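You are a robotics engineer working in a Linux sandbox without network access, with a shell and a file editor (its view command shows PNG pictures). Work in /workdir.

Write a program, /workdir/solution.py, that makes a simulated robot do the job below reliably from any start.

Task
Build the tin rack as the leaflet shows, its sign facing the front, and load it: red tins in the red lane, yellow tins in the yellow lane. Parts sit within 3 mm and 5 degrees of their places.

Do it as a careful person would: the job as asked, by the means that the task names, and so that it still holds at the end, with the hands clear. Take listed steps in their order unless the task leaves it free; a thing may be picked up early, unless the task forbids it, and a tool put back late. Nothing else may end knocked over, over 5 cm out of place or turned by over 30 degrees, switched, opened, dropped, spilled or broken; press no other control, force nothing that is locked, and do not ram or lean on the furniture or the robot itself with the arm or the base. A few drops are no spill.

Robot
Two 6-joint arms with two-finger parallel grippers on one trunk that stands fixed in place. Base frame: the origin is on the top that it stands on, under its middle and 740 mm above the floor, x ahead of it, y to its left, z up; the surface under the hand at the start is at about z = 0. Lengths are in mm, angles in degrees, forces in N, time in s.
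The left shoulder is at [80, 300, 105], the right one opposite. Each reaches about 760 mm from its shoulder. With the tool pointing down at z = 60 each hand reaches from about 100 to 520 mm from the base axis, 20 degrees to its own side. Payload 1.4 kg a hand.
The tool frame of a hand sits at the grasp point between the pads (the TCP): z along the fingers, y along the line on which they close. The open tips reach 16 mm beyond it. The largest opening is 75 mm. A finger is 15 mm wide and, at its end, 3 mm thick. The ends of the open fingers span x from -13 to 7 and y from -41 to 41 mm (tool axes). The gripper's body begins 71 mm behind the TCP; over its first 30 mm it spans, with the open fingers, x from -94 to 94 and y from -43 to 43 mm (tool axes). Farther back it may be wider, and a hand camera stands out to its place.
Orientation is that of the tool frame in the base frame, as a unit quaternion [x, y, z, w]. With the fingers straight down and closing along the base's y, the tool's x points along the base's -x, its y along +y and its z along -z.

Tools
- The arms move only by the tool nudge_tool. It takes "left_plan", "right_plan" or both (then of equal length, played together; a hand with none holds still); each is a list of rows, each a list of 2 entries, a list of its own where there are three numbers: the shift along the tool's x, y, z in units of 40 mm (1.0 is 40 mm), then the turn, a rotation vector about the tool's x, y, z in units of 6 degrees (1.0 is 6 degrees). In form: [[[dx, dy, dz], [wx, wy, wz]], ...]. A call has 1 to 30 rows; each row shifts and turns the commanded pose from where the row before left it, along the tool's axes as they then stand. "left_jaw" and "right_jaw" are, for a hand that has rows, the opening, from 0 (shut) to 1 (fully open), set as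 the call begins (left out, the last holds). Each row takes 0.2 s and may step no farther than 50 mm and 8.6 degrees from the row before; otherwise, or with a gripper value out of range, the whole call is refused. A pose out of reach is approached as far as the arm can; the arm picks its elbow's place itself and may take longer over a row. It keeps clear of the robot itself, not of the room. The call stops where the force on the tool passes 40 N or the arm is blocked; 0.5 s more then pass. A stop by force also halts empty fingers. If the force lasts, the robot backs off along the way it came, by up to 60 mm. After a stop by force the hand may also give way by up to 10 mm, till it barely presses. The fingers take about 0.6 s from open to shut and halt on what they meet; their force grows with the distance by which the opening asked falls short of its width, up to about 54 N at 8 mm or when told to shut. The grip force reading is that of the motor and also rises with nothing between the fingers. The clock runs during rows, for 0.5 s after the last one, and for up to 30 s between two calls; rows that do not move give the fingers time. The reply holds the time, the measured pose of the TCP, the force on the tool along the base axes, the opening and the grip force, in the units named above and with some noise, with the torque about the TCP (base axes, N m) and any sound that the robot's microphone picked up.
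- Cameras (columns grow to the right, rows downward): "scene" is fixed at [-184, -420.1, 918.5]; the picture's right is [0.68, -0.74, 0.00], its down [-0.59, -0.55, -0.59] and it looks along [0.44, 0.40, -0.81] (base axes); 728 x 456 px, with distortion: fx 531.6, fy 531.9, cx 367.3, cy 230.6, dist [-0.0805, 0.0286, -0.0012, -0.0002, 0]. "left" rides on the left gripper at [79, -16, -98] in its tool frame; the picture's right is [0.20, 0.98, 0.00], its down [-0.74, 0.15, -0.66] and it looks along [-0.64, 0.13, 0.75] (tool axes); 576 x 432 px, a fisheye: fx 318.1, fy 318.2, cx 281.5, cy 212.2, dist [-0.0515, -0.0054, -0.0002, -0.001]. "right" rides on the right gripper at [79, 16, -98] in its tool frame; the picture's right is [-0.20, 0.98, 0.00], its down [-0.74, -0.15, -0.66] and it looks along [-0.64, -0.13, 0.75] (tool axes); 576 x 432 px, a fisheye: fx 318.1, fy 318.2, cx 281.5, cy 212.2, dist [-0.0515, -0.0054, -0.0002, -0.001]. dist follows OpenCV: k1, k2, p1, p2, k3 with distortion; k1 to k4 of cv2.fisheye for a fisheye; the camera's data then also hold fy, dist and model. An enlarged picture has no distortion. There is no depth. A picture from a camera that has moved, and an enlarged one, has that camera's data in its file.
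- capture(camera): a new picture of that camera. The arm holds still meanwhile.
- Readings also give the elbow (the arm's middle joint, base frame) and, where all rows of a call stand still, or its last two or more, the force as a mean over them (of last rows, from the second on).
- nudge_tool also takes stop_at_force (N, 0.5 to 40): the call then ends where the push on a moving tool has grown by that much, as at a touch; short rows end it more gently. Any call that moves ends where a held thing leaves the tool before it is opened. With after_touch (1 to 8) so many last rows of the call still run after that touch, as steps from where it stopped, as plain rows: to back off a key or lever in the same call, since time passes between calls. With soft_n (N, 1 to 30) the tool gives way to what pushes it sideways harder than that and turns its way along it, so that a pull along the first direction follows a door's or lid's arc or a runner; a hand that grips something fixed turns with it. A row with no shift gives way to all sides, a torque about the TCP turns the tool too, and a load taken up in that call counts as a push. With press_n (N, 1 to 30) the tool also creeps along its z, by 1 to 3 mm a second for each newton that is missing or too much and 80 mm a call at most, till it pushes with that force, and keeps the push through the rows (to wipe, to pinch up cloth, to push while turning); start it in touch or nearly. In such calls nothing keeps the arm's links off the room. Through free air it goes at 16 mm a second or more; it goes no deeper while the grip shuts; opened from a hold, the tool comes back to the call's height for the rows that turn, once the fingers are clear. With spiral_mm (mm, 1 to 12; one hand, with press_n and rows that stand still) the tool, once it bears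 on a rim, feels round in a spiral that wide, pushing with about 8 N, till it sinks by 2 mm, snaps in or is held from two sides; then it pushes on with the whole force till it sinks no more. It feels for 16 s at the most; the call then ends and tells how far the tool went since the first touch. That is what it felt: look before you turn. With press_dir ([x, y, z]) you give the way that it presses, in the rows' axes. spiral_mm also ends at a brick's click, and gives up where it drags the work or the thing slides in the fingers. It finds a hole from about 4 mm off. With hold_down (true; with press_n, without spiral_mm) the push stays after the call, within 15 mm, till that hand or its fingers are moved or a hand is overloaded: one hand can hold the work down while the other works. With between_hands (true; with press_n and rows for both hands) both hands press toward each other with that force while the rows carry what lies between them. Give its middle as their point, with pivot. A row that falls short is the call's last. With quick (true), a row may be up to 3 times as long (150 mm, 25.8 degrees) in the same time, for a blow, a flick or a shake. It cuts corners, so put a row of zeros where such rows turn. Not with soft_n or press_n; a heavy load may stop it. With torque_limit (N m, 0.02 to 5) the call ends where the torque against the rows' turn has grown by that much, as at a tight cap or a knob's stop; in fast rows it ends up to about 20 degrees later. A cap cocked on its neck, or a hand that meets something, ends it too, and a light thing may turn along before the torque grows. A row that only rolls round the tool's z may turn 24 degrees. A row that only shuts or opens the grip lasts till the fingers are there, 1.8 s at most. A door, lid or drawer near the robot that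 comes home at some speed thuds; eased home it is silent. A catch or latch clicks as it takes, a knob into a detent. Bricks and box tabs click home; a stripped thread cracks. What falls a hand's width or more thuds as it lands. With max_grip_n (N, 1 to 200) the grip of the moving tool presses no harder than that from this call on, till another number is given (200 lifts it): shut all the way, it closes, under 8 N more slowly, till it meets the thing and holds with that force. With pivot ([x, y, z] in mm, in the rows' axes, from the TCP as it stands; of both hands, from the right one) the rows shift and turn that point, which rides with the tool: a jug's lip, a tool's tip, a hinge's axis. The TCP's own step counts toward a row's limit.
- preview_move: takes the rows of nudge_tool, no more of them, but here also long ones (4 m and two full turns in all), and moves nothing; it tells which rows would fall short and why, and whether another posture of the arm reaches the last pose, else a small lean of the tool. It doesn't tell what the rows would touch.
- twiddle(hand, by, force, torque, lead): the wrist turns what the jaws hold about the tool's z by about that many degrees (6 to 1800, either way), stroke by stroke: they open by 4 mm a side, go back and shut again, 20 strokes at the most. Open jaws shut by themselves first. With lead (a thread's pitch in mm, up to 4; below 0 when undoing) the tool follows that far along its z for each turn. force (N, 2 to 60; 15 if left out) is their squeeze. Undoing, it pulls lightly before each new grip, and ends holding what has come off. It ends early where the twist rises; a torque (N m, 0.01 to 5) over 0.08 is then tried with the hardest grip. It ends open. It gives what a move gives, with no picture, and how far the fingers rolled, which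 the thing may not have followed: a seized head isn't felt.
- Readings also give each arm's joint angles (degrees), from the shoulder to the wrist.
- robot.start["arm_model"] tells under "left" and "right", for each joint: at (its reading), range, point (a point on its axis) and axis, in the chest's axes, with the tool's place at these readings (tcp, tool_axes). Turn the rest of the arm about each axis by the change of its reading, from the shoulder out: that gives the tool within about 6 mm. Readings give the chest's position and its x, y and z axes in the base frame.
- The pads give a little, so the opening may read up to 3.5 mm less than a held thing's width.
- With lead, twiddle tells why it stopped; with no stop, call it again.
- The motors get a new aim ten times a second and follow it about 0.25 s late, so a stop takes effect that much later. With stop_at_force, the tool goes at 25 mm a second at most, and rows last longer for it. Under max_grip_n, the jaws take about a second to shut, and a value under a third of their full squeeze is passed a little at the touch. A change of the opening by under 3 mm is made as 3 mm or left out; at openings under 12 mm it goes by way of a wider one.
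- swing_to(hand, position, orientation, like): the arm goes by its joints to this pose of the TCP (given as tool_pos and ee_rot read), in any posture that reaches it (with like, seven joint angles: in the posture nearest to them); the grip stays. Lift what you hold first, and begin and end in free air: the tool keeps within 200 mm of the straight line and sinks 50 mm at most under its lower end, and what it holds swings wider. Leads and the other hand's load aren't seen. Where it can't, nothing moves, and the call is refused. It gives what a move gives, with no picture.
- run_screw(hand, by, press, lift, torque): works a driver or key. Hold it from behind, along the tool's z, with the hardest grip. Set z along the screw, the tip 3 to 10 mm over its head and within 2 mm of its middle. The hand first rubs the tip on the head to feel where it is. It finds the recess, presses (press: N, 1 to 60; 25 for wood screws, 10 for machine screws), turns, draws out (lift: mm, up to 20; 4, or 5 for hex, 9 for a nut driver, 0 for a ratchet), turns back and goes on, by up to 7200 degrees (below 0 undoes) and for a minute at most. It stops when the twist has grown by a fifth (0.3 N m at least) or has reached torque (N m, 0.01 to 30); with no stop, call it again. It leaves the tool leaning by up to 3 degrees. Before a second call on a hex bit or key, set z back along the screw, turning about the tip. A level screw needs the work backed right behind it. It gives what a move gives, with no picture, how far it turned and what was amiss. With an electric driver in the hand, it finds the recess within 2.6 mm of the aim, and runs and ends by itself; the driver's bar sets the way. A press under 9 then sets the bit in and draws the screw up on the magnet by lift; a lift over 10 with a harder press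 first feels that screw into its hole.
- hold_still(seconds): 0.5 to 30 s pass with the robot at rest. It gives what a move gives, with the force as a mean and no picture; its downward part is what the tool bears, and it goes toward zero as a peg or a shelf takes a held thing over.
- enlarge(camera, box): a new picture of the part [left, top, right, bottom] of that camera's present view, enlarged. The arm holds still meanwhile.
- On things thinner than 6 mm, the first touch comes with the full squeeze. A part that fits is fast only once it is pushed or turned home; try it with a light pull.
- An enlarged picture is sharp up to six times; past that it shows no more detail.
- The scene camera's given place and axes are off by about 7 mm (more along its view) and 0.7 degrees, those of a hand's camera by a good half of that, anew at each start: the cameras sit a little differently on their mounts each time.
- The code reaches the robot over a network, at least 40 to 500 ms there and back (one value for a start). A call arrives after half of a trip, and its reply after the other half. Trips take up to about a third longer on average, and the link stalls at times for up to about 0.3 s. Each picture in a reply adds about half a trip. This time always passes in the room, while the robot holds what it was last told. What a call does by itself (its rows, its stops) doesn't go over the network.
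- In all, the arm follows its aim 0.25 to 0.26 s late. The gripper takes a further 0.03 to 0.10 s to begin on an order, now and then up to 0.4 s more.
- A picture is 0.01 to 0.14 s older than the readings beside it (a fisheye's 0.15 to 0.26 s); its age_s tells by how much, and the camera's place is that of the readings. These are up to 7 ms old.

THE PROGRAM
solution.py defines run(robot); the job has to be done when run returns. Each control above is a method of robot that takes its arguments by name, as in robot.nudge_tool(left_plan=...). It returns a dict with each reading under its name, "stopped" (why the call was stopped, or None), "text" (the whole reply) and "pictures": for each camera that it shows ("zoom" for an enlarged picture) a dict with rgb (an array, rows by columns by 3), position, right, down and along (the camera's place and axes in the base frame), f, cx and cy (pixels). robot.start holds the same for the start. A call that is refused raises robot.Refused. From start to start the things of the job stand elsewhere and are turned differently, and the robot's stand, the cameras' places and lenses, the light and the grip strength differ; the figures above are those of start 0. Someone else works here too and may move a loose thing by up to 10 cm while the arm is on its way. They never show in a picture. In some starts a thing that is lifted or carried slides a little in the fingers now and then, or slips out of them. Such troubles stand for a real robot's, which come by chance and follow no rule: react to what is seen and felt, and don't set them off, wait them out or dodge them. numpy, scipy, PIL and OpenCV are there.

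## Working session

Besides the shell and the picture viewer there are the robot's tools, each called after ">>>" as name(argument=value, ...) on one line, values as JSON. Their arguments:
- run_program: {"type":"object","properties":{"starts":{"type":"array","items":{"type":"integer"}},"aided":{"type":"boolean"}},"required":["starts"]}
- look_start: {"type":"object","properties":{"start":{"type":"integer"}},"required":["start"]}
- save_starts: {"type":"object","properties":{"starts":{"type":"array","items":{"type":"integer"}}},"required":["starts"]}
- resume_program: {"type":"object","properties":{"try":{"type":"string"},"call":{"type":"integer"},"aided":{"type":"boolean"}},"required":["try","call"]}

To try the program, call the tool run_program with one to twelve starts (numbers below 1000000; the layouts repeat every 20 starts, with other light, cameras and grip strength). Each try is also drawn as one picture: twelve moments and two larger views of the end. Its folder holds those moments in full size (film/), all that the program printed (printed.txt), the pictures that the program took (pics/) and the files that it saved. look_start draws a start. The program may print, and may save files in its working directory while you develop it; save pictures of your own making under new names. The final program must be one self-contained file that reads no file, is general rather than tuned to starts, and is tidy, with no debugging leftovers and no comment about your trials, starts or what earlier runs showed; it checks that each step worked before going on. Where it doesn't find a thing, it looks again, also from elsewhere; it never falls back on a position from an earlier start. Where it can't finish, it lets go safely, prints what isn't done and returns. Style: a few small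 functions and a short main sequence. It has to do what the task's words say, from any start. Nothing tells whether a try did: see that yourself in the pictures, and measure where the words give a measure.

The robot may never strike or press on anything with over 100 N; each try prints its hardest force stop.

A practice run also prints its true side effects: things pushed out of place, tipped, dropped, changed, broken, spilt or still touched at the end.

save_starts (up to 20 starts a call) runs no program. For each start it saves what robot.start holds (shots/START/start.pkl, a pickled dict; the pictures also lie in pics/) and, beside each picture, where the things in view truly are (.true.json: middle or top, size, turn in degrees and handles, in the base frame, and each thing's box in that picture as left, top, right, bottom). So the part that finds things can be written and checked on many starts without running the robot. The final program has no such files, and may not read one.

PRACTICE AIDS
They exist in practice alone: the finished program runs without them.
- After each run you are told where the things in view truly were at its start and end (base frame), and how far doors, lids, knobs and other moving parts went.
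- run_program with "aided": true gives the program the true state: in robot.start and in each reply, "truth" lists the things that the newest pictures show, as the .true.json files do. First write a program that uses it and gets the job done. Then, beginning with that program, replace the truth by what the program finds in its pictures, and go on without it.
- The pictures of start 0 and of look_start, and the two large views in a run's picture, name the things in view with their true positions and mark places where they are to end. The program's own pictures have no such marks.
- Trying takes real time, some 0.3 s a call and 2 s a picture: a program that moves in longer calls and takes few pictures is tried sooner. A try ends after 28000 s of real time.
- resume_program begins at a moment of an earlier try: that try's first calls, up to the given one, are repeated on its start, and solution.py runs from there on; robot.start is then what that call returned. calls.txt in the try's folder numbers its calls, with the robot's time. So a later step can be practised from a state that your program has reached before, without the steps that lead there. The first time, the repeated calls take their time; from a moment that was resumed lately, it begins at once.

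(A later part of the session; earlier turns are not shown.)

```bash
cd /workdir && sed -n 470,1000p solution.py
```

```text
        M = M @ pose_of(step)
    error = found - J @ step
    within = max(1.6 if shape.round else 1, 0.3 * np.median(np.linalg.norm(J[:, :3], axis=1)))
    hits = (abs(error) < within) & (strength > 0)
    floor = 1.5 * np.mean(J[:, :3] ** 2) * np.eye(6)
    support = eigh(J[hits].T @ J[hits] + floor, J.T @ J + floor, eigvals_only=True)[0]
    cover = len(edges) / len(facing_edges(picture, shape, M))
    return Fit(M, H, J.T @ (w * error), hits.mean(), support, len(edges), cover)


def merit(fit):
    return (2 * fit.share + fit.support) / 3 * fit.cover ** 0.3


def surprise(fit, guess, cov):
    """The square of the fit's distance from the guess, in standard deviations."""
    off = vector_of(inv(guess) @ fit.pose)
    return off @ inv(cov + 9 * FIT_FLOOR) @ off


def sound(fit, least, sure=0.95):
    """Enough edges match, and either they pin the pose down in every direction or nearly all of them match."""
    return fit.count >= 20 and fit.share >= least and (fit.support >= 0.3 or fit.share >= sure)


def fit_shape(picture, shape, guess, cov, solids):
    """The best of several fits. With a wide doubt they set out from poses drawn at random.

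    Long edges match anywhere along their length, so a poor fit is also slid along the shape's axes.
    """
    refine = lambda start: refine_pose(picture, shape, start, guess, cov, solids)
    fine = lambda fit: min(fit.share, fit.support + 0.3) >= 0.86
    rng, fits, wide = np.random.default_rng(0), [refine(guess)], np.trace(cov[3:, 3:]) > 100
    while len(fits) < 2 or len(fits) < (24 if wide else 5) and not any(map(fine, fits)):
        start = guess @ pose_of(rng.multivariate_normal(np.zeros(6), cov)) if wide and len(fits) > 1 else guess
        fits.append(refine(search_pose(picture, shape, start, cov * (0.3 if wide else 1), solids, rng)))
    best = max(fits, key=merit)
    for axis in (X, Y):
        if best.count and not fine(best):
            slides = np.arange(3, 3 * np.sqrt(axis @ cov[:3, :3] @ axis) + 1, 3)
            fits = [refine(best.pose @ shift(*way * slide * axis)) for slide in slides for way in (1, -1)]
            best = max([best] + fits, key=lambda fit: merit(fit) - 0.003 * surprise(fit, guess, cov))
    return best


def sightings(picture, camera, solids, colour, patches, level):
    """Places and headings, best first, where rectangles (y, length, width) at a height stand out in a colour."""
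    xs, ys = np.arange(60, 740, 4), np.arange(-640, 700, 4)
    points = apply(inv(camera), corners(xs, ys, [level]))
    likely = likeness(sample(picture.image, picture.project(points).reshape(len(xs), -1, 2)), colour)
    clear = picture.shows(points) & ~hidden(points, solids) & (np.linalg.norm(points, axis=1) < 700)
    view = np.where(clear.reshape(likely.shape), likely, 0.25).astype(np.float32)
    near, scores = corners(*[np.arange(-180, 181, 4)] * 2, [0]), []
    for yaw in range(0, 180, 5):
        x, y, _ = apply(turn(Z, -yaw), near).T.reshape(3, 91, 91)
        outside = np.min([np.maximum(abs(x) - length / 2, abs(y - at) - width / 2) for at, length, width in patches], 0)
        inner, ring = outside <= 0, (outside > 5) & (outside < 18)
        scores.append(cv2.filter2D(view, -1, inner / inner.sum() - ring / ring.sum()))
    best, yaws, found = np.max(scores, 0), 5 * np.argmax(scores, 0), []
    while best.max() > 0.25 and len(found) < 6:
        i, j = np.unravel_index(best.argmax(), best.shape)
        found.append(shift(xs[i], ys[j]) @ turn(Z, yaws[i, j]))
        x, y, _ = abs(apply(inv(found[-1]), corners(xs, ys, [0])).T.reshape(3, *best.shape))
        best[(x < 0.7 * patches[0][1]) & (y < max(0.7 * patches[0][2], 20))] = 0
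    return found


# ---------------------------------------------------------------- what is known of arms and parts

class World:
    """One Kalman filter over the arms' errors and the poses of the parts."""

    def __init__(self, robot):
        self.robot, self.x, self.P, self.parts, self.troubles = robot, np.zeros(0), np.zeros((0, 0)), [], 0
        self.left, self.right = Arm(self, "left"), Arm(self, "right")
        self.arms, self.surroundings = (self.left, self.right), standing_things()

    def unknowns(self, sigmas):
        index = len(self.x) + np.arange(len(sigmas))
        self.x, self.P = np.r_[self.x, np.zeros(len(sigmas))], block_diag(self.P, np.diag(np.square(sigmas)))
        return index

    def forget(self, index, keep, sigmas):
        """Keep only a share of what is known of some unknowns, and add new doubt."""
        keep = np.broadcast_to(keep, len(index))
        self.x[index] *= keep
        self.P[index] *= keep[:, None]
        self.P[:, index] *= keep
        self.P[index, index] += np.square(sigmas)

    def linearise(self, relation, index, x):
        M = relation(x)
        J = np.zeros((6, len(x)))
        for i in index:
            J[:, i] = vector_of(inv(M) @ relation(x + 0.01 * (np.arange(len(x)) == i))) * 100
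        return M, J

    def relation(self, eye, thing):
        index = np.unique(np.r_[eye.chain(), eye.mount_error, thing.chain()])
        return lambda x: inv(eye.camera(x)) @ thing.pose(x), index

    def expect(self, eye, thing):
        """The pose of a thing in a hand camera's frame, and its covariance."""
        M, J = self.linearise(*self.relation(eye, thing), self.x)
        return M, J @ self.P @ J.T + 1e-4 * np.eye(6)

    def learn(self, eye, thing, fit):
        damp = inv(np.eye(6) + fit.information @ FIT_FLOOR)
        H, g, x = damp @ fit.information, damp @ fit.gradient, self.x
        for _ in range(3):
            M, J = self.linearise(*self.relation(eye, thing), x)
            K = self.P @ J.T @ inv(np.eye(6) + H @ J @ self.P @ J.T)
            x = self.x + K @ (g - H @ (vector_of(inv(fit.pose) @ M) - J @ (x - self.x)))
        P = self.P - K @ H @ J @ self.P
        self.x, self.P = x, (P + P.T) / 2

    def blockers(self, eye, *things):
        """The solids that may hide some things from a camera, in that camera's frame."""
        to_camera = inv(eye.camera())
        others = [other for other in self.parts + list(self.arms) if other not in things and other.known]
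        margins = [1.5 if other in self.arms else 0.0 if other.shape is BASE else 0.8 for other in others]
        poses = [to_camera @ other.pose() for other in others]
        solids = [(T, planes, m) for other, T, m in zip(others, poses, margins) for planes in other.shape.solids]
        return solids + [(to_camera, planes, 0.0) for planes in eye.other.limbs()]

    def measure(self, thing, picture):
        return fit_shape(picture, thing.shape, *self.expect(picture.eye, thing), self.blockers(picture.eye, thing))

    def match(self, thing, picture, least, sure):
        """Fit a thing in a picture and learn from a sound fit. Gives whether it is sound, a score and its weight."""
        fit = self.measure(thing, picture)
        good = sound(fit, least, sure) and surprise(fit, *self.expect(picture.eye, thing)) < 30
        if good:
            self.learn(picture.eye, thing, fit)
        return good, (2 * fit.share + fit.support) / 3, min(fit.count, 50) + 1

    def see(self, thing, *pictures, least=0.6, doubts=(), sure=0.95):
        """Find a thing in pictures. If it fits poorly where expected, try each doubt and keep what fits best."""
        x, P = self.x.copy(), self.P.copy()
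        good, scores, weights = zip(*[self.match(thing, picture, least, sure) for picture in pictures])
        best = np.average(scores, weights=weights) + (0.05 if any(good) else 0), any(good), self.x, self.P
        for sigmas, (leading, *others) in product(doubts, permutations(range(len(pictures)))):
            if best[0] > 0.75 and best[1]:
                break
            self.x, self.P = x.copy(), P.copy()
            thing.doubt(sigmas)
            good, score, _ = self.match(thing, pictures[leading], max(least, 0.72), sure)
            if good:
                scores = [score] + [self.match(thing, pictures[i], least, sure)[1] for i in others]
                score = np.average(scores, weights=np.take(weights, [leading, *others]))
                best = max(best, (score, True, self.x, self.P), key=first)
        _, seen, self.x, self.P = best
        return seen


class Part:
    """A thing of the job. Its pose is kept relative to what carries it: the table, the base or a hand."""

    def __init__(self, world, shape):
        self.world, self.shape, self.known, self.parent, self.anchor = world, shape, False, None, np.eye(4)
        self.error, self.origin = world.unknowns(np.ones(6)), None
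        world.parts.append(self)

    @property
    def contents(self):
        return [part for part in self.world.parts if part.parent is self]

    def chain(self):
        return np.r_[self.error, self.parent.chain()] if self.parent else self.error

    def pose(self, x=None):
        x = self.world.x if x is None else x
        return (self.parent.pose(x) if self.parent else np.eye(4)) @ self.anchor @ pose_of(x[self.error])

    def points(self):
        return apply(self.pose(), self.shape.rim)

    def put(self, T, sigmas, parent=None):
        """Start afresh from the pose T in the robot's frame."""
        self.known, self.parent, self.anchor = True, parent, inv(parent.pose()) @ T if parent else T
        self.world.forget(self.error, 0, sigmas)

    def doubt(self, sigmas):
        self.world.forget(self.error, 1, sigmas)


# ---------------------------------------------------------------- moving an arm

PLAY = np.array([0.2, 0.25, 0.25, 0.2, 0.15, 0.2])
GIVE = np.array([0, 0.66, 0.72, 4.2, 4.2, 0])
RUN_UP = np.array([0.8, -0.8, 0.8, 0.8, -1.3, 1.2])


class Mishap(Exception):
    """A step did not go as planned."""


class Arm:
    """An arm with its gripper and camera. Poses are true ones: the joints' errors are allowed for."""
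    known = True

    def __init__(self, world, side):
        self.world, self.side, self.q = world, side, None
        self.offset = world.unknowns([1.5, 1.5, 1.5, 1.5, 1.5, 3.5])
        self.play = world.unknowns(PLAY)
        self.mount_error = world.unknowns([2.5, 2.5, 4.5, 0.3, 0.3, 0.3])
        self.note(world.robot.start)
        self.park = self.aim = self.sent = self.q
        self.sag, self.way = np.zeros((2, 6))
        self.lens = Picture(world.robot.start["pictures"][side], self)
        self.mount = inv(tool_at(side, self.q)) @ self.lens.pose

    @property
    def other(self):
        return next(arm for arm in self.world.arms if arm is not self)

    @property
    def load(self):
        return next((part for part in self.world.parts if part.parent is self), None)

    def load_points(self):
        """Points on what the hand holds, in the tool's frame."""
        return apply(inv(self.pose()) @ self.load.pose(), self.load.shape.rim) if self.load else np.zeros((0, 3))

    def note(self, reply):
        T = shift(*reply[self.side + "_tool_pos"])
        T[:3, :3] = Rot.from_quat(reply[self.side + "_ee_rot"]).as_matrix()
        self.moved_to(T)
        self.opening, self.upthrust = reply[self.side + "_finger_gap"], reply[self.side + "_wrist_force"][2]
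        self.shape = hand_shape(round(self.opening * 2) / 2)

    def moved_to(self, reading):
        q = joints_for(self.side, reading)[0]
        if self.q is not None:
            travel = np.maximum(abs(q - self.q) - 0.1, 0)
            keep = np.exp(-travel / 15)
            self.world.forget(self.play, keep, np.hypot(PLAY * np.sqrt(1 - keep ** 2), 0.5 * np.minimum(travel, PLAY)))
        self.q = q

    def chain(self):
        return np.r_[self.offset, self.play]

    def errors(self, x=None):
        x = self.world.x if x is None else x
        return x[self.offset] + x[self.play]

    def pose(self, x=None):
        return tool_at(self.side, self.q + self.errors(x))

    def pose_at(self, q):
        return tool_at(self.side, q + self.errors())

    def limbs(self):
        return limbs(self.side, self.q + self.errors())

    def camera(self, x=None):
        x = self.world.x if x is None else x
        return self.pose(x) @ self.mount @ pose_of(x[self.mount_error])

    def joints(self, T):
        """The readings at which the tool truly has the pose T."""
        return joints_for(self.side, T)[0] - self.errors()

    def nearest(self, T):
        """The same; but where the wrist can't bend that far the tool leans out, and out of reach it comes nearer."""
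        for _ in range(60):
            q = self.joints(T)
            at, outward = shift(*T[:3, 3]), turn(Z, q[0])
            if q[2] < LIMITS[2, 0] + 2:
                T = shift(*-(0.3 + 0.25 * (LIMITS[2, 0] + 2 - q[2])) * outward[:3, 0]) @ T
            elif q[3] > LIMITS[3, 1] - 2.9:
                T = at @ turn(outward[:3, 1], 0.4 * (LIMITS[3, 1] - 3 - q[3])) @ inv(at) @ T
            else:
                break
        return within_limits(q, 2)

    def rows(self, path):
        """The rows that take the command through a list of joint readings."""
        poses = [tool_at(self.side, q) for q in [self.sent] + path]
        steps = [vector_of(inv(a) @ b) for a, b in zip(poses, poses[1:])]
        return [[(v[:3] / 40).tolist(), (v[3:] / 6).tolist()] for v in steps]

    def allowance(self, q):
        """What the command needs beyond the readings q, for the joints' sag and for the weight of the base."""
        if not self.load or self.load.shape is not BASE:
            return self.sag
        return self.sag + GIVE * [(tool_at(self.side, q + step) - tool_at(self.side, q))[2, 3] for step in np.eye(6)]

    def follow(self, route, opening=None, touching=False):
        """Move by the joints through a list of readings, with the joints' sag and friction made up for."""
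        jaw, commands = {} if opening is None else {self.side + "_jaw": opening / 75}, []
        for q in route:
            self.way, self.aim = np.where(abs(q - self.aim) > 0.03, np.sign(q - self.aim), self.way), q
            commands.append(within_limits(q + self.allowance(q) + friction_at(q) * self.way, 1))
        path = self.stations(commands)
        for i in range(0, len(path), 30):
            reply = self.world.robot.nudge_tool(**{self.side + "_plan": self.rows(path[i:i + 30])}, **jaw)
            for arm in self.world.arms:
                arm.note(reply)
            self.sent = path[i:i + 30][-1]
            if reply["stopped"] or abs(self.q + self.allowance(self.q) - self.sent).max() > 6:
                self.aim, self.sent, self.sag = self.q, self.q, np.zeros(6)
                raise Mishap(reply["stopped"] or "the arm fell short of its aim")
        if not touching:
            self.sag = np.clip(self.sag + 0.7 * (self.aim - self.q), -4, 4)

    def stations(self, route):
        path = [self.sent]
        for q in route:
            path += stations(self.side, path[-1], q)
        return path[1:]

    def swing(self, route, **options):
        """The same, with a pause at the end to settle."""
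        self.follow(route + route[-1:], **options)

    def line(self, T, step=15.0, **options):
        """Move the tool straight to the pose T."""
        here = self.pose_at(self.aim)
        n = int(np.linalg.norm(T[:3, 3] - here[:3, 3]) / step) + 1
        self.swing([self.nearest(blend(here, T, (i + 1) / n)) for i in range(n)], **options)

    def above(self, q):
        """How far the tool is above where it would be at the readings q."""
        return (tool_at(self.side, self.q) - tool_at(self.side, q))[2, 3]

    def apart(self, a, b):
        """How far the load's places lie apart at two joint readings; height counts less."""
        off = apply(tool_at(self.side, a), self.load_points()) - apply(tool_at(self.side, b), self.load_points())
        return np.linalg.norm(off * (1, 1, 0.35), axis=1).max()

    def hover(self, goal):
        """Come down on the readings goal, each joint always from the same side, till the load is in place."""
        away = self.nearest(shift(z=10) @ self.pose_at(goal)) - goal
        away = np.where(abs(away) > abs(RUN_UP), away, np.where(abs(away) > 0.2, np.copysign(RUN_UP, away), RUN_UP))
        for within in (0.6, 0.8, 1.0, 1.2):
            self.swing([goal + away, goal + away, goal + away / 2, goal])
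            if self.apart(self.q, goal) < within:
                return

    def jaw(self, opening):
        """Open or shut the fingers with the arm at ease where it is."""
        self.aim, self.way = self.q, np.zeros(6)
        self.follow([self.q] * 3, opening, touching=True)

    def snap(self, points=None):
        """A picture; given points, one enlarged round them."""
        robot = self.world.robot
        if points is None:
            picture = Picture(robot.capture(camera=self.side)["pictures"][self.side], self)
        else:
            size = np.array(self.lens.image.shape[1::-1])
            uv = np.clip(self.lens.project(apply(inv(self.camera()), points)), 0, size)
            half = np.clip(np.ptp(uv, axis=0).max() / 2 + 10, 45, 170)
            middle = np.clip((uv.min(0) + uv.max(0)) / 2, half, size - half)
            box = np.r_[middle - half, middle + half].tolist()
            picture = Picture(robot.enlarge(camera=self.side, box=box)["pictures"]["zoom"], self)
        self.moved_to(picture.pose @ inv(self.mount))
        return picture


def friction_at(q):
    """How many degrees the joints trail their command. For the shoulder that grows with the arm's reach."""
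    reach = np.linalg.norm((links("left", q)[4][:3, 3] - SHOULDER["left"])[:2])
    return np.array([0.19, reach / 600, 0.46, 0.32, 0.32, 0.31])


def stations(side, a, b):
    """Joint readings from a (left out) to b, no more than 36 mm and 7.2 degrees apart at the tool."""
    n = 1
    while True:
        path = [a + (b - a) * i / n for i in range(n + 1)]
        poses = [tool_at(side, q) for q in path]
        moves = np.array([vector_of(inv(p) @ q) for p, q in zip(poses, poses[1:])])
        worst = max(np.linalg.norm(moves[:, :3], axis=1).max() / 36, np.linalg.norm(moves[:, 3:], axis=1).max() / 7.2)
        if worst <= 1:
            return path[1:]
        n = int(n * worst) + 1


# ---------------------------------------------------------------- keeping clear

VIEW_ABOVE_AXIS = 19.0


class Obstacles:
    """All that an arm has to keep clear of, as convex solids in the robot's frame."""

    def __init__(self, arm, ignore=(), floor=0.0, more=()):
        world = arm.world
        solids = world.surroundings + list(more)
        if arm.other not in ignore:
            solids += arm.other.limbs() + [hull(apply(arm.other.pose(), arm.other.shape.rim))]
        for part in world.parts:
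            if part.known and part.parent is not arm and part not in ignore:
                to_part = inv(part.pose())
                solids += [planes @ to_part for planes in part.shape.solids]
        self.arm, self.planes, self.floor = arm, np.vstack(solids), floor
        self.starts = np.cumsum([0] + [len(planes) for planes in solids[:-1]])
        self.points = np.vstack([arm.shape.rim, arm.load_points()])

    def gap(self, T, points=None):
        """The least distance to an obstacle with the tool at T; below 0 inside one."""
        points = apply(T, self.points if points is None else points)
        outside = np.maximum.reduceat(self.planes[:, :3] @ points.T + self.planes[:, 3:], self.starts)
        return min(outside.min(), points[:, 2].min() - self.floor)

    def gap_at(self, q):
        return self.gap(self.arm.pose_at(q))


def limbs(side, q):
    """Convex solids round an arm's links and its camera."""
    cube, frames = corners(*[(-38, 38)] * 3), links(side, q)
    joints = [T[:3, 3] for T in frames[1:5]] + [apply(frames[-1], (-HAND[0], 0, -140))]
    solids = [np.vstack([a + cube, b + cube]) for a, b in zip(joints, joints[1:])] + [apply(frames[-1], CAMERA_BOX)]
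    return [hull(points) for points in solids]


def standing_things(leaflet=None):
    """The camera mast, the arms' feet and the leaflet, given by the middle of its foot.

    Till that is known, a slab covers all the parts too.
    """
    x, y, wide = (440, 60, 330) if leaflet is None else (*leaflet, 240)
    foot = np.vstack([corners((20, 134), (250, 362), (0, 115)), corners((20, 110), (250, 362), [160])])
    stand = np.vstack([corners((x + back, 750), (y - wide, y + wide), [z]) for back, z in ((0, 0), (160, 280))])
    solids = [corners((-200, 35), (-60, 60), (0, 900)), foot, foot * (1, -1, 1), stand]
    if leaflet is None:
        solids.append(corners((100, 700), (-600, 800), (0, 95)))
    return [hull(points) for points in solids]


def waypoint(arm, goal, size, rng):
    """Joint readings drawn at random above the direct way to the readings goal."""
    q = arm.q + (goal - arm.q) * np.clip(rng.uniform(-0.4, 1.4), 0, 1)
    if rng.random() < 0.5:
        return arm.nearest(shift(*size * rng.normal([0, 0, 100], 45)) @ arm.pose_at(q))
    return within_limits(q + size * rng.normal([0, -35, 20, 0, 0, 0], [6, 12, 22, 18, 8, 5]), 4)


def routes(arm, goal, clear):
    """Clear ways to the readings goal, the shortest first."""
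    rng, nodes = np.random.default_rng(1), [arm.q, goal]

    @lru_cache(None)
    def passable(i, j):
        way = np.linspace(nodes[i], nodes[j], int(abs(nodes[j] - nodes[i]).max() / 2.5) + 2)
        return all(map(clear, rng.permutation(way)))

    if passable(0, 1):
        yield [goal]
    nodes += filter(clear, [waypoint(arm, goal, size, rng) for size in np.linspace(0.15, 1, 120)])
    lengths = cdist(nodes, nodes) + 10
    lengths[0, 1] = 0
    while True:
        before, way = dijkstra(lengths, indices=0, return_predecessors=True)[1], [1]
        while way[0] > 0:
            way.insert(0, before[way[0]])
        if way[0] < 0:
            return
        legs = sorted(zip(way, way[1:]), key=min)
        blocked = next((leg for leg in legs if not passable(*leg)), None)
        if not blocked:
            yield [nodes[i] for i in way[1:]]
        lengths[blocked or (slice(None), way[1])] = 0


def in_reach(arm, route):
    path = arm.stations(route)
    preview = arm.world.robot.preview_move(**{arm.side + "_plan": arm.rows(path[::-(len(path) // 30 + 1)][::-1])})
    return "fall short" not in preview["text"]


def travel(arm, goal, margin=25.0, **options):
    """Go by the joints to the readings goal, keeping clear by the margin except near both ends."""
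    obstacles = Obstacles(arm)
    ends = [(tool_at(arm.side, q)[:3, 3], max(obstacles.gap_at(q), -3) - 2) for q in (arm.q, goal)]

    def clear(q, share):
        at = tool_at(arm.side, q)[:3, 3]
        near_ends = [gap + share * 0.15 * np.linalg.norm(at - end) for end, gap in ends]
        return obstacles.gap_at(q) >= min(share * margin, *near_ends)

    for share in (1, 0.6, 0.3):
        for route in islice(routes(arm, goal, partial(clear, share=share)), 4):
            if in_reach(arm, route):
                return arm.swing(route, **options)
    raise Mishap("there is no clear way")


def vantages(arm, point, distance, bearing, steep, spread=20.0, margin=30.0, aside=0.0):
    """Costs and joint readings, best first, that bring the point into the free upper half of the picture."""
    rng, obstacles, options = np.random.default_rng(0), Obstacles(arm), []
    for _ in range(2000):
        slant, reach = rng.uniform(5, 65), distance * rng.uniform(0.7, 1.2)
        sight = shift(*point) @ turn(Z, bearing + rng.uniform(-spread, spread)) @ turn(Y, 180 - slant)
        lens = sight @ turn(Z, rng.uniform(0, 180)) @ shift(z=-reach)
        T = lens @ turn(Y, rng.uniform(-aside, aside)) @ turn(X, -VIEW_ABOVE_AXIS) @ inv(arm.mount)
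        q = arm.joints(T)
        if room_of(q) > 6 and np.linalg.norm(T[:2, 3] - SHOULDER[arm.side][:2]) > 190:
            cost = abs(slant - steep) / 30 + 3 * abs(reach / distance - 1)
            options.append((cost + np.linalg.norm(q - arm.q) / 200 + abs(q[4]) / 100, T, q))
    options.sort(key=first)
    return ((cost, q) for cost, T, q in options if obstacles.gap(T) > margin)


# ---------------------------------------------------------------- finding things

ON_TABLE, NUDGED, LYING = (8, 8, 0.2, 0.05, 0.05, 4), (6, 6, 3, 3, 3, 5), (7, 7, 1, 0.01, 0.5, 5)
TWO_WAYS = [np.eye(4), turn(Z, 180)]

# How a thing shows from above: coloured patches at a level, the least share of its edges that must match,
# the ways round that it may lie, and the heights at which it may rest, each with its doubts.
Looks = namedtuple("Looks", "patches level least ways rests")
LOOKS = {BASE: Looks([(0, 200, 244)], TOP, 0.86, TWO_WAYS + [turn(Z, yaw) @ shift(y=-18) for yaw in (90, 270)],
                     [(0, ON_TABLE), (12, (10, 10, 8, 5, 5, 5))]),
         KIT: Looks([(-23, 196, 12), (23, 196, 12)], 38, 0.76, [way @ shift(y=46) for way in TWO_WAYS],
                    [(0, ON_TABLE)]),
         RAMP: Looks([(0, 152, 36)], 24, 0.8, TWO_WAYS, [(4, (7, 7, 5, 3, 3, 5)), (TOP, (7, 7, 8, 8, 6, 5))]),
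         **{tin: Looks([(0, 64, 52)], 42, 0.8, [np.eye(4)],
                       [(36, LYING), (TIN_R, LYING), (60, (7, 7, 12, 0.01, 8, 5))]) for tin in TINS.values()}}
TABLE_VIEWS = [(330, -200), (300, -380), (500, -330), (220, -150), (300, 60), (300, 300)]


def look_at(arm, point, distance, swing=0.0, steep=15.0):
    bearing = own_bearing(arm, point) + swing
    for spread, margin, share in ((20, 40, 1), (35, 25, 0.9), (70, 25, 0.8), (180, 20, 0.7)):
        for _, q in vantages(arm, point, share * distance, bearing, steep, spread, margin):
            return travel(arm, q, opening=75)
    raise Mishap("no view of that place")
```

```bash
cd /workdir && sed -n 1000,1500p solution.py
```

```text
    raise Mishap("no view of that place")


def own_bearing(arm, point):
    return np.degrees(np.arctan2(*(point - SHOULDER[arm.side])[1::-1]))


def locate(part, picture, guesses, grace=0.0):
    """Take the best fit from some guesses (pose, doubts) for a part, if it is a good one."""
    world, fits, before = part.world, [], (part.parent, part.anchor, part.world.x.copy(), part.world.P.copy())
    for guess in guesses:
        part.put(*guess)
        fits.append(world.measure(part, picture))
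    fit, (T, sigmas) = max(zip(fits, guesses), key=lambda option: merit(option[0]))
    part.known = sound(fit, LOOKS[part.shape].least - grace) and fit.cover > 0.75
    if part.known:
        part.put(T, np.multiply(sigmas, (5, 5, 1, 1, 1, 3)))
        world.learn(picture.eye, part, fit)
    else:
        part.parent, part.anchor, world.x, world.P = before
    return part.known


def spot(parts, picture):
    """Find in one picture as many as show of some like parts that aren't known yet."""
    arm, world, shape = picture.eye, parts[0].world, parts[0].shape
    looks = LOOKS[shape]
    rests = looks.rests if world.troubles else looks.rests[:1]
    for T in sightings(picture, arm.camera(), world.blockers(arm), shape.colour, looks.patches, looks.level):
        missing = [part for part in parts if not part.known]
        taken = [part for part in world.parts if part.known and part.shape is shape]
        on_leaflet = T[0, 3] > 500 and T[1, 3] > world.base.pose()[1, 3] - 215
        if missing and not on_leaflet and all(np.linalg.norm((part.pose() - T)[:2, 3]) > 30 for part in taken):
            guesses = [(T @ shift(z=level) @ way, sigmas) for level, sigmas in rests for way in looks.ways]
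            locate(missing[0], picture, guesses)


def views(world, places, arm=None):
    """Pictures of the places from above, then again from other sides."""
    for swing, place in product((0, 50, -50), places):
        point, free = np.array([*place, 20.0]), [one for one in world.arms if not one.load]
        eye = arm or min(free, key=lambda one: np.linalg.norm(point - SHOULDER[one.side]))
        with suppress(Mishap):
            make_way(eye.other, point)
            look_at(eye, point, 400, swing)
            yield eye.snap()


def search(arm, groups, places):
    """Look round till all parts of the groups are found."""
    for picture in views(arm.world, places, arm):
        for parts in groups:
            if not all(part.known for part in parts):
                spot(parts, picture)
        if all(part.known for parts in groups for part in parts):
            return
    raise Mishap("not all the parts are found")


def study(arm, part, swings, distance=340.0):
    """Look at a part from several sides, which also tells the arm's errors."""
    for swing in swings:
        with suppress(Mishap):
            make_way(arm.other, part.pose()[:3, 3])
            look_at(arm, part.pose()[:3, 3], distance, swing, 28)
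            arm.world.see(part, arm.snap())


def tell_ends(arm, ramp):
    """From above a ramp looks much the same either way round, so look at it from its side."""
    T = ramp.pose()
    make_way(arm.other, T[:3, 3])
    look_at(arm, T[:3, 3], 280, np.clip((heading(T) - own_bearing(arm, T[:3, 3])) % 180 - 90, -65, 65), 45)
    middle, normal = shift(z=(RAMP_LOW + RAMP_HIGH) / 2), np.array([-SLOPE, 0, 1]) / np.hypot(SLOPE, 1)
    guesses = [(T @ middle @ turn(normal, yaw) @ inv(middle), (4, 4, 4, 2, 3, 3)) for yaw in (0, 180)]
    if not locate(ramp, arm.snap(), guesses, 0.06 * min(arm.world.troubles, 3)):
        raise Mishap("the ramp is not where it was")


def make_way(arm, *points):
    """Take an arm out to its own side, if it is near one of the points."""
    side = np.sign(SHOULDER[arm.side][1])
    out = max([300] + [side * point[1] + 230 for point in points])
    if side * arm.pose()[1, 3] < out - 20:
        travel(arm, arm.nearest(shift(340, side * out, 170) @ DOWN))


def find_carrier(part, picture):
    """Find the base or the parts board, with all that stands in it, within a hand's width of where it was."""
    world, eye, whole = part.world, picture.eye, Shape(part.shape.name)
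    pieces = [part] + part.contents
    for piece in pieces:
        whole.add(piece.shape, inv(part.pose()) @ piece.pose())
    cov, solids = np.diag(np.square((14, 14, 2, 0.4, 0.4, 4))), world.blockers(eye, *pieces)
    fits = []
    for offset in sorted(product(range(-80, 81, 40), repeat=2), key=np.linalg.norm):
        if not any(sound(fit, 0.85) for fit in fits):
            fits.append(fit_shape(picture, whole, inv(eye.camera()) @ part.pose() @ shift(*offset), cov, solids))
    fit = max(fits, key=merit)
    if sound(fit, 0.6):
        T = eye.camera() @ fit.pose
        part.put(shift(*T[:2, 3]) @ turn(Z, heading(T)), ON_TABLE)
        world.learn(eye, part, fit)
    return sound(fit, 0.6)


def find_again(part):
    """Look for a part that has gone missing: where it was last, then all over the table."""
    world, last = part.world, part.pose()[:2, 3]
    places = [last] + sorted(np.array(TABLE_VIEWS), key=lambda place: np.linalg.norm(place - last))[:5]
    for i, picture in enumerate(views(world, places)):
        if i % len(places) == 0:
            if part.parent is world.kit:
                find_carrier(world.kit, picture)
            upright = part is world.base or part.parent is world.kit
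            part.known = world.see(part, picture, least=0.7, doubts=[ON_TABLE if upright else NUDGED])
            if not part.known and part.contents:
                part.known = find_carrier(part, picture)
        if not part.known and part.shape in LOOKS:
            spot([part], picture)
        if part.known:
            return bound_table(world)
    raise Mishap(f"the {part.shape.name} can't be found")


def bound_table(world):
    """The leaflet stands somewhere behind the base and the red tins, and a basket beyond the parts board."""
    backs = [part.pose()[0, 3] + 50 for part in world.parts if part.shape is TINS["red"]]
    world.leaflet[0] = max(world.leaflet[0], world.base.pose()[0, 3] + 130, *backs)
    basket = apply(world.kit.pose(), corners((-200, 200), (165, 500), (0, 100)))
    world.surroundings = standing_things(world.leaflet) + [hull(basket)]


def survey(world):
    """Find the base and all the parts."""
    left, right = world.arms
    for arm in world.arms:
        world.see(arm, arm.lens)
        arm.line(arm.pose() @ shift(60, 0, -35), 30)
    base, kit = Part(world, BASE), Part(world, KIT)
    world.base, world.kit = base, kit
    search(left, [[base]], [(320, 60), (330, -10), (330, 130)])
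    study(left, base, (40, -40))
    search(left, [[kit]], [(x, base.pose()[1, 3] + y) for x, y in ((330, 290), (290, 260), (370, 320))])
    study(left, kit, (45,), 380)
    kit.shape, plates = BARE_BOARD, [Part(world, shape) for shape, _ in PLATES]
    for plate, (_, y) in zip(plates, PLATES):
        plate.put(kit.pose() @ shift(0, y, BOARD), (0.7, 0.3, 0.1, 0.3, 0.05, 0.2), kit)
    study(right, base, (0, -40, 40))
    ramps = [Part(world, RAMP) for _ in range(2)]
    reds, yellows = ([Part(world, TINS[colour]) for _ in range(3)] for colour in ("red", "yellow"))
    search(right, [reds, yellows, ramps], TABLE_VIEWS[:4])
    world.leaflet = [450, base.pose()[1, 3]]
    bound_table(world)
    return ramps, plates[3:], plates[1:3], plates[0], reds, yellows


# ---------------------------------------------------------------- taking and placing

UPRIGHT = [np.eye(4)]
LEANING = [shift(z=17) @ turn(X, lean) @ shift(z=abs(lean) / 4 - 17) for lean in (0, -8, 8, -16, 16)]
ROLLED = [turn(Z, yaw) @ turn(X, roll) for yaw in (0, 180) for roll in range(-30, 31, 10)]

# Where along a part the fingers may go, how high their tips stay and which turns of the part serve as well;
# how high it may stand and still count as in; how far its leading corner is tilted, sunk and pushed along.
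Handling = namedtuple("Handling", "offsets tips twins slack dip bite push")
HANDLING = {WALL: Handling((5, -10, 20), 25, UPRIGHT, 4, 3, 7.5, 4),
            RAMP: Handling((12, 25, 0), 8.5, LEANING, 3, 0, 5, 0),
            BAR: Handling((-36, -26, -16, 16, 26, 36), 15, TWO_WAYS, 5, 0, 8, 0),
            SIGN: Handling((-36, -26, -16, 16, 26, 36), 15, UPRIGHT, 4, 5, 8.6, 4.5),
            **{tin: Handling((0, -6, 6, -12, 12), -17, ROLLED, 14, 12, 8, 5.5) for tin in TINS.values()}}
SLID, CREPT = [(5, 0, 10, 0, 4, 0), (10, 0, 15, 0, 20, 0)], [(2.5, 0, 1.5, 0, 5, 0)]
PECKS = [(0, 0)] + [(1.5 * n * x, 1.2 * n * y) for n in (1, 2) for x, y in ((1, 1), (-1, -1), (1, -1), (-1, 1))]
STRIDE, SUNK = 4, 10

# A pose in the base's frame where a part may be let go, how deep it lies, and which end goes in first.
Seat = namedtuple("Seat", "pose cost depth end", defaults=(0, 1))
Grip = namedtuple("Grip", "ease arm twin tool seat")


def ease_of(obstacles, T, points, rise):
    """From 0 (just possible) to 1, how well the tool can be at T, rise from there and move along its fingers."""
    room = lambda U: room_of(obstacles.arm.joints(U))
    free = (min(room(T), room(shift(z=rise) @ T), room(T @ shift(z=-55)) + 15) - 3) / 8
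    if free < 0:
        return free
    return min(free, (min(obstacles.gap(T @ shift(z=-back), points) for back in (0, 20, 45)) - 0.5) / 4, 1)


def best_seat(obstacles, part, tool, seats):
    """How easy the easiest of the seats is with the tool at this pose on the part, and that seat."""
    points, base = hand_shape(part.shape.thickness + 4.5).rim, part.world.base.pose()
    return max(((ease_of(obstacles, base @ seat.pose @ tool, points, seat.depth + 7) - seat.cost, seat)
                for seat in seats), key=first)


def grips(arm, part, seats):
    """Merits and grips that suit both where the part is and one of its seats. After a mishap they vary a little."""
    how, points = HANDLING[part.shape], hand_shape(part.shape.thickness + 18).rim
    here, there = Obstacles(arm, [arm.other]), Obstacles(arm, [arm.other, part])
    rng, variety = np.random.default_rng(arm.world.troubles), 0.07 * min(arm.world.troubles, 3)
    awkward = lambda twin: abs(twin[1, 2]) * (2 if part.shape is RAMP else 0.5)
    for x, tilt, side in product(how.offsets, range(-50, 51, 5), (0, 180)):
        height = how.tips + 16 * np.cos(np.radians(tilt)) + (how.tips > 0) * 7 * abs(np.sin(np.radians(tilt)))
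        tool = shift(x, 0, height) @ turn(Z, side) @ DOWN @ turn(Y, tilt)
        ease, twin = max(((ease_of(here, part.pose() @ twin @ tool, points, 12) - awkward(twin), twin)
                          for twin in how.twins), key=first)
        if ease > -0.5:
            other, seat = best_seat(there, part, tool, seats)
            cost = abs(tilt) / 100 + abs(x - max(how.offsets[0], 0)) / 100 + variety * rng.random()
            cost += (part.shape in (BAR, SIGN)) * inv(tool)[0, 3] / 300
            yield min(ease, other) + 0.2 * (ease + other) - cost, Grip(min(ease, other), arm, twin, tool, seat)


def choose_grip(arm, part, seats):
    """The best grip of this arm or, where that is poor, of the other one."""
    options = list(grips(arm, part, seats))
    if not options or max(options, key=first)[1].ease < 0.2:
        options += [(merit - 0.2, grip) for merit, grip in grips(arm.other, part, seats)]
    grip = max(options, key=first, default=(0, None))[1]
    if grip is None or grip.ease < -0.5:
        raise Mishap(f"there is no way to grip the {part.shape.name}")
    return grip


def held_grip(part, seats):
    """The grip that a hand has on the part now, with the seat that suits it best."""
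    arm, tool = part.parent, inv(part.pose()) @ part.parent.pose()
    ease, seat = best_seat(Obstacles(arm, [arm.other]), part, tool, seats)
    return Grip(ease + seat.cost, arm, np.eye(4), tool, seat)


def check_grip(arm, part):
    """The fingers' opening tells whether the part is still between them."""
    if abs(arm.opening + 1 - part.shape.thickness) > 2.6 or arm.opening < 0.8:
        if part.parent is arm:
            part.put(part.pose(), (3, 3, 8, 3, 3, 3))
        part.known = False
        arm.jaw(min(part.shape.thickness + 22, 73))
        raise Mishap(f"the {part.shape.name} is not between the fingers")


def release(arm, opening):
    arm.jaw(opening)
    arm.line(arm.pose() @ shift(z=-55))


def approach(part, grip):
    """Bring the open fingers round the part, looking on the way in that it is still there."""
    world, arm = part.world, grip.arm
    goal = lambda back: part.pose() @ grip.twin @ grip.tool @ shift(z=-back)
    travel(arm, arm.nearest(goal(60)), opening=min(part.shape.thickness + 22, 73))
    doubts, sure = [] if part.parent is world.kit else [NUDGED], 0.8 - 0.1 * min(world.troubles, 2)
    part.doubt((4 if part.shape.round else 1.5, 1.5, 0.5, 0, 0, 0.5))
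    for back, least in ((22, 0.6), (0, 0.5)):
        picture = arm.snap()
        if not (world.see(part, picture, least=least, doubts=doubts) or world.see(part, picture, sure=sure)):
            part.known = False
            raise Mishap(f"the {part.shape.name} is not where it was")
        arm.line(goal(back), 12)


def shut_on(arm, part):
    """Shut the fingers on a part. Where they meet the rails that it stands in instead, try a little higher."""
    arm.jaw(0)
    for _ in range(3):
        if part.parent is arm.world.kit and arm.opening > part.shape.thickness + 8:
            arm.jaw(part.shape.thickness + 22)
            arm.line(shift(z=3.5) @ arm.pose())
            arm.jaw(0)
    check_grip(arm, part)


def draw_out(arm, part):
    """Draw a gripped plate up out of the rails of the parts board, or leave it there if it sticks."""
    start = arm.pose()
    arm.line(shift(z=22) @ start, 12, touching=True)
    if arm.pose()[2, 3] < start[2, 3] + 12:
        arm.line(start, 12, touching=True)
        release(arm, part.shape.thickness + 16)
        arm.world.kit.doubt(ON_TABLE)
        part.known = False
        raise Mishap(f"the {part.shape.name} sticks in its rails")


def pick(part, grip, lift=50):
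    """Take the part and lift it clear."""
    arm = grip.arm
    approach(part, grip)
    shut_on(arm, part)
    start = arm.pose()
    off = vector_of(inv(part.pose() @ grip.twin @ grip.tool) @ start) * (1, 0, 1, 0, 1, 0)
    if part.parent is part.world.kit:
        draw_out(arm, part)
    part.origin = start, part.pose(), part.parent
    part.put(arm.pose() @ inv(grip.tool @ pose_of(off)), (2, 0.6, 2, 0.7, 1.5, 0.7), arm)
    arm.line(shift(z=lift) @ start, 12)
    check_grip(arm, part)


def blur_of(lens, camera, shape, T, solids):
    """How unsure, in mm, a picture from that camera pose would leave a shape at T."""
    M = inv(camera) @ T
    others = [(inv(camera) @ U, planes, margin) for U, planes, margin in solids if planes is not shape.solids[0]]
    edges = seen_edges(lens, shape, M, others)
    J = edge_motion(lens, M, edges)[3] * np.linalg.norm(M[:3, 3]) / 300 if len(edges) else np.zeros((0, 6))
    return np.sqrt(np.trace(inv(J.T @ J + 0.1 * np.eye(6))))


def view_cost(part, grip, T):
    """A function that tells how poorly the free arm, at given joint readings, would watch the part held at T."""
    world, arm, eye, hand = part.world, grip.arm, grip.arm.other, hand_shape(part.shape.thickness)
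    working, berth = limbs(arm.side, joints_for(arm.side, T @ grip.tool)[0]), 60 + 20 * min(world.troubles, 3)
    others = [other for other in world.parts if other.known and other is not part]
    solids = [(other.pose(), planes, 0.0) for other in others for planes in other.shape.solids]
    solids += [(T @ grip.tool, planes, 1.5) for planes in hand.solids]
    solids += [(np.eye(4), planes, 0.0) for planes in working]
    ends = [np.vstack([apply(shift(z=z) @ U @ grip.tool, hand.rim) for z in (0, 70)])
            for U in (T, part.pose() @ grip.twin)]
    busy = [hull(np.vstack(ends))] + [hull(points) for points in ends] + working

    def cost(q):
        pose = eye.pose_at(q)
        gaps = [(apply(pose, eye.shape.rim) @ planes[:, :3].T + planes[:, 3]).max(1).min() for planes in busy]
        if min(gaps[1:]) < berth:
            return 99 + berth - min(gaps[1:])
        hiding = solids + [(pose, planes, 1.5) for planes in hand_shape(75).solids]
        blur = sum(blur_of(eye.lens, pose @ eye.mount, shape, U, hiding)
                   for shape, U in ((part.shape, T), (BASE, world.base.pose())))
        stale = world.troubles > 0 and np.linalg.norm((pose @ eye.mount - eye.camera())[:3, 3]) < 80
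        sight = (inv(T) @ pose @ eye.mount)[:3, 3]
        behind = (part.shape is SIGN) * max(0, 0.26 + sight[1] / np.linalg.norm(sight))
        return np.log(blur) + max(0, 100 - gaps[0]) / 40 + 0.5 * stale + 3 * behind

    return cost


def watch(part, grip):
    """Bring the free hand out of the way, to where its camera will best see the rack and the part over its seat."""
    eye, base = grip.arm.other, part.world.base.pose()
    T = shift(z=grip.seat.depth / 2) @ base @ grip.seat.pose
    if part.shape.round:
        return make_way(eye, T[:3, 3], part.pose()[:3, 3])
    point, cost = apply(base, (0, 0, 45)), view_cost(part, grip, T)
    options = [(cost(eye.q) - 0.15, eye.q)]
    for good, distance, aside in ((0.9, 390, 10), (1.7, 420, 28), (2, 480, 28)):
        if min(options, key=first)[0] > good:
            views = list(vantages(eye, point, distance, own_bearing(eye, point), 45, 55, 40, aside))
            options += [(cost(q) + extra / 10, q) for extra, q in views[::len(views) // 70 + 1]]
    best = min(options, key=first)[1]
    if best is not eye.q:
        travel(eye, best, opening=75)


def built(world, *shapes):
    return [part for part in world.base.contents if part.shape in shapes]


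def overlook(eye, part, own=False):
    """A picture of the rack and a part, by the hand that handles it or the watching one. It tells where the rack is."""
    world, base = eye.world, eye.world.base
    picture = eye.snap(None if own else np.vstack([base.points(), part.points()]))
    marks = built(world, WALL, BAR) if part.shape.round else built(world, WALL) if part.shape is BAR else []
    seen = [world.see(base, picture, least=0.75) if own else world.see(base, picture, doubts=((3, 3, 0, 0, 0, 2),))]
    seen += [world.see(mark, picture, least=0.7, sure=0.85) for mark in marks]
    if not any(seen) and own == part.shape.round:
        base.known = False
        raise Mishap("the rack is not where it was")
    return picture


def behold(arm, part, doubts):
    """Measure a part against the rack: a tin by the arm's own camera, other parts by both arms' cameras."""
    eyes = (arm,) if part.shape.round else (arm.other, arm)
    return arm.world.see(part, *[overlook(eye, part, eye is arm) for eye in eyes], doubts=doubts)


def check_held(arm, part, face_on=False):
    """Measure how a part sits in the fingers. The sign, seen edge-on, isn't believed to have slid far."""
    check_grip(arm, part)
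    part.doubt((1, 0, 1, 0, 0.7, 0))
    if not behold(arm, part, SLID if face_on or part.shape is not SIGN else CREPT):
        raise Mishap(f"the {part.shape.name} in the hand can't be made out")


def target(part, seat):
    """The seat's pose in the robot's frame; that of a bar or a tin is moved over as far as the walls lean."""
    base = part.world.base.pose()
    tops = [apply(inv(base) @ wall.pose(), (seat.pose[1, 3] - WALL_Y, 0, LOW))[0] for wall in built(part.world, WALL)]
    lean = np.mean(tops) if part.shape is BAR else np.median(tops) if part.shape.round else 0
    return base @ shift(lean) @ seat.pose


def misfit(part, T):
    """How far any point of the part is from where it would be at the pose T: across, and upward."""
    off = part.points() - apply(T, part.shape.rim)
    return np.linalg.norm(off[:, :2], axis=1).max(), off[:, 2].max()


def show_face(arm, sign, seat):
    """Measure the held sign high over its seat, turned toward the watching camera."""
    shown = shift(z=90) @ target(sign, seat) @ turn(Z, np.copysign(32, SHOULDER[arm.side][1]))
    travel(arm, arm.nearest(shown @ inv(sign.pose()) @ arm.pose()), 35)
    check_held(arm, sign, face_on=True)


def way_down(arm, part, seat, offset=(0, 0), clearance=6):
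    """Joint readings that take the held part from over its seat to a little below it.

    One corner dips in first and is pushed to its end of the seat; then the part is levelled.
    """
    how, rim, T = HANDLING[part.shape], part.shape.rim, target(part, seat) @ shift(*offset)
    corner = shift(*T[:3, 3]) @ turn(Z, heading(T)) @ shift(*rim[np.argmax(rim @ (seat.end, 0, -10))] * (1, 0, 1))
    tool, inside = inv(corner) @ T @ inv(part.pose()) @ arm.pose(), max(seat.depth - how.bite, 0)
    dip, push, level = seat.end * how.dip, seat.end * how.push, inside if inside > 1 or not seat.depth else -1.5
    short = -5.5 * np.sign(push)
    stages = np.array([(short, seat.depth + clearance, dip), (short, inside, dip), (push, inside, dip),
                       (push, level, 0), (0, level, 0), (0, -1.5, 0)])
    way = [stages[0]]
    for stage in stages[1:]:
        way += list(np.linspace(way[-1], stage, STRIDE * int(abs(stage - way[-1]).max() / 14.4 + 0.99) + 1)[1:])
    return [arm.nearest(corner @ shift(along, 0, height) @ turn(Y, tilt) @ tool) for along, height, tilt in way]


def line_up(arm, part, seat, offset):
    """Hover with the part just over its seat till the cameras agree. Gives the way down from there."""
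    way = way_down(arm, part, seat, offset)
    for _ in range(3):
        arm.hover(way[0])
        check_held(arm, part)
        better = way_down(arm, part, seat, offset)
        change = arm.apart(arm.q, better[0])
        if change < 0.9 and arm.apart(way[0], better[0]) < 1.2:
            return way
        way = better
        if change < 3:
            break
    arm.hover(way[0])
    return way


def lower(arm, way, trail=2.0):
    """Go down by stages, urging the shoulder on where it trails. Stop where the load is caught."""
    free = arm.upthrust
    for i in range(1, len(way), STRIDE):
        stage, urge = way[i:i + STRIDE], np.zeros(6)
        arm.swing(stage, touching=True)
        while arm.above(stage[-1]) > trail:
            if arm.above(arm.aim) > 11 or arm.upthrust > free + 6:
                return
            urge[1] += 0.35
            arm.swing([stage[-1] + urge], touching=True)


def let_go(arm, part):
    part.put(part.pose(), (1.5, 1.5, 1.5, 1, 1, 0.7), None if part.shape is BASE else arm.world.base)
    release(arm, part.shape.thickness + (4.5 if part.shape.round else 10))


def put_back(arm):
    """Lower the load onto the place that it was taken from, and let go."""
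    part, (tool, T, parent) = arm.load, arm.load.origin
    sunk = max(0, apply(T, part.shape.rim)[:, 2].min() - apply(tool, arm.load_points())[:, 2].min())
    way = [arm.nearest(shift(z=height) @ tool) for height in np.arange(50 + sunk, -3, -2.5)]
    travel(arm, way[0], 35)
    arm.hover(way[0])
    lower(arm, way)
    part.put(T, (5, 2, 1, 1, 1, 2), parent)
    part.known = False
    arm.jaw(part.shape.thickness + 3)
    release(arm, part.shape.thickness + 12)


def insert(arm, part, seat):
    """Try the seat, each time a little to another side, till the part is seen to be in."""
    slack = HANDLING[part.shape].slack
    for offset in PECKS:
        if held_grip(part, [seat]).ease < -0.8:
            raise Mishap(f"the {part.shape.name} has turned in the fingers")
        for wall in built(arm.world, WALL):
            wall.doubt((0, 0, 0, 0.4, 0, 0))
        way = line_up(arm, part, seat, offset)
        lower(arm, way, max(2, slack / 2))
        arm.world.base.doubt((0.5, 0.5, 0, 0, 0, 0.2))
        if misfit(part, target(part, seat))[1] < slack + 2:
            check_held(arm, part)
            if -SUNK < misfit(part, target(part, seat))[1] < slack:
                return
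    raise Mishap(f"the {part.shape.name} doesn't go in")


def place(arm, part, seat):
    """Carry the held part to its seat, put it in and let go."""
    if part.shape is SIGN:
        show_face(arm, part, seat)
    over = lambda seat: way_down(arm, part, seat, clearance=25)[0]
    seat = max((seat._replace(end=end) for end in (1, -1)), key=lambda seat: room_of(over(seat)))
    travel(arm, over(seat), 35)
    check_held(arm, part)
    if seat.depth:
        insert(arm, part, seat)
```

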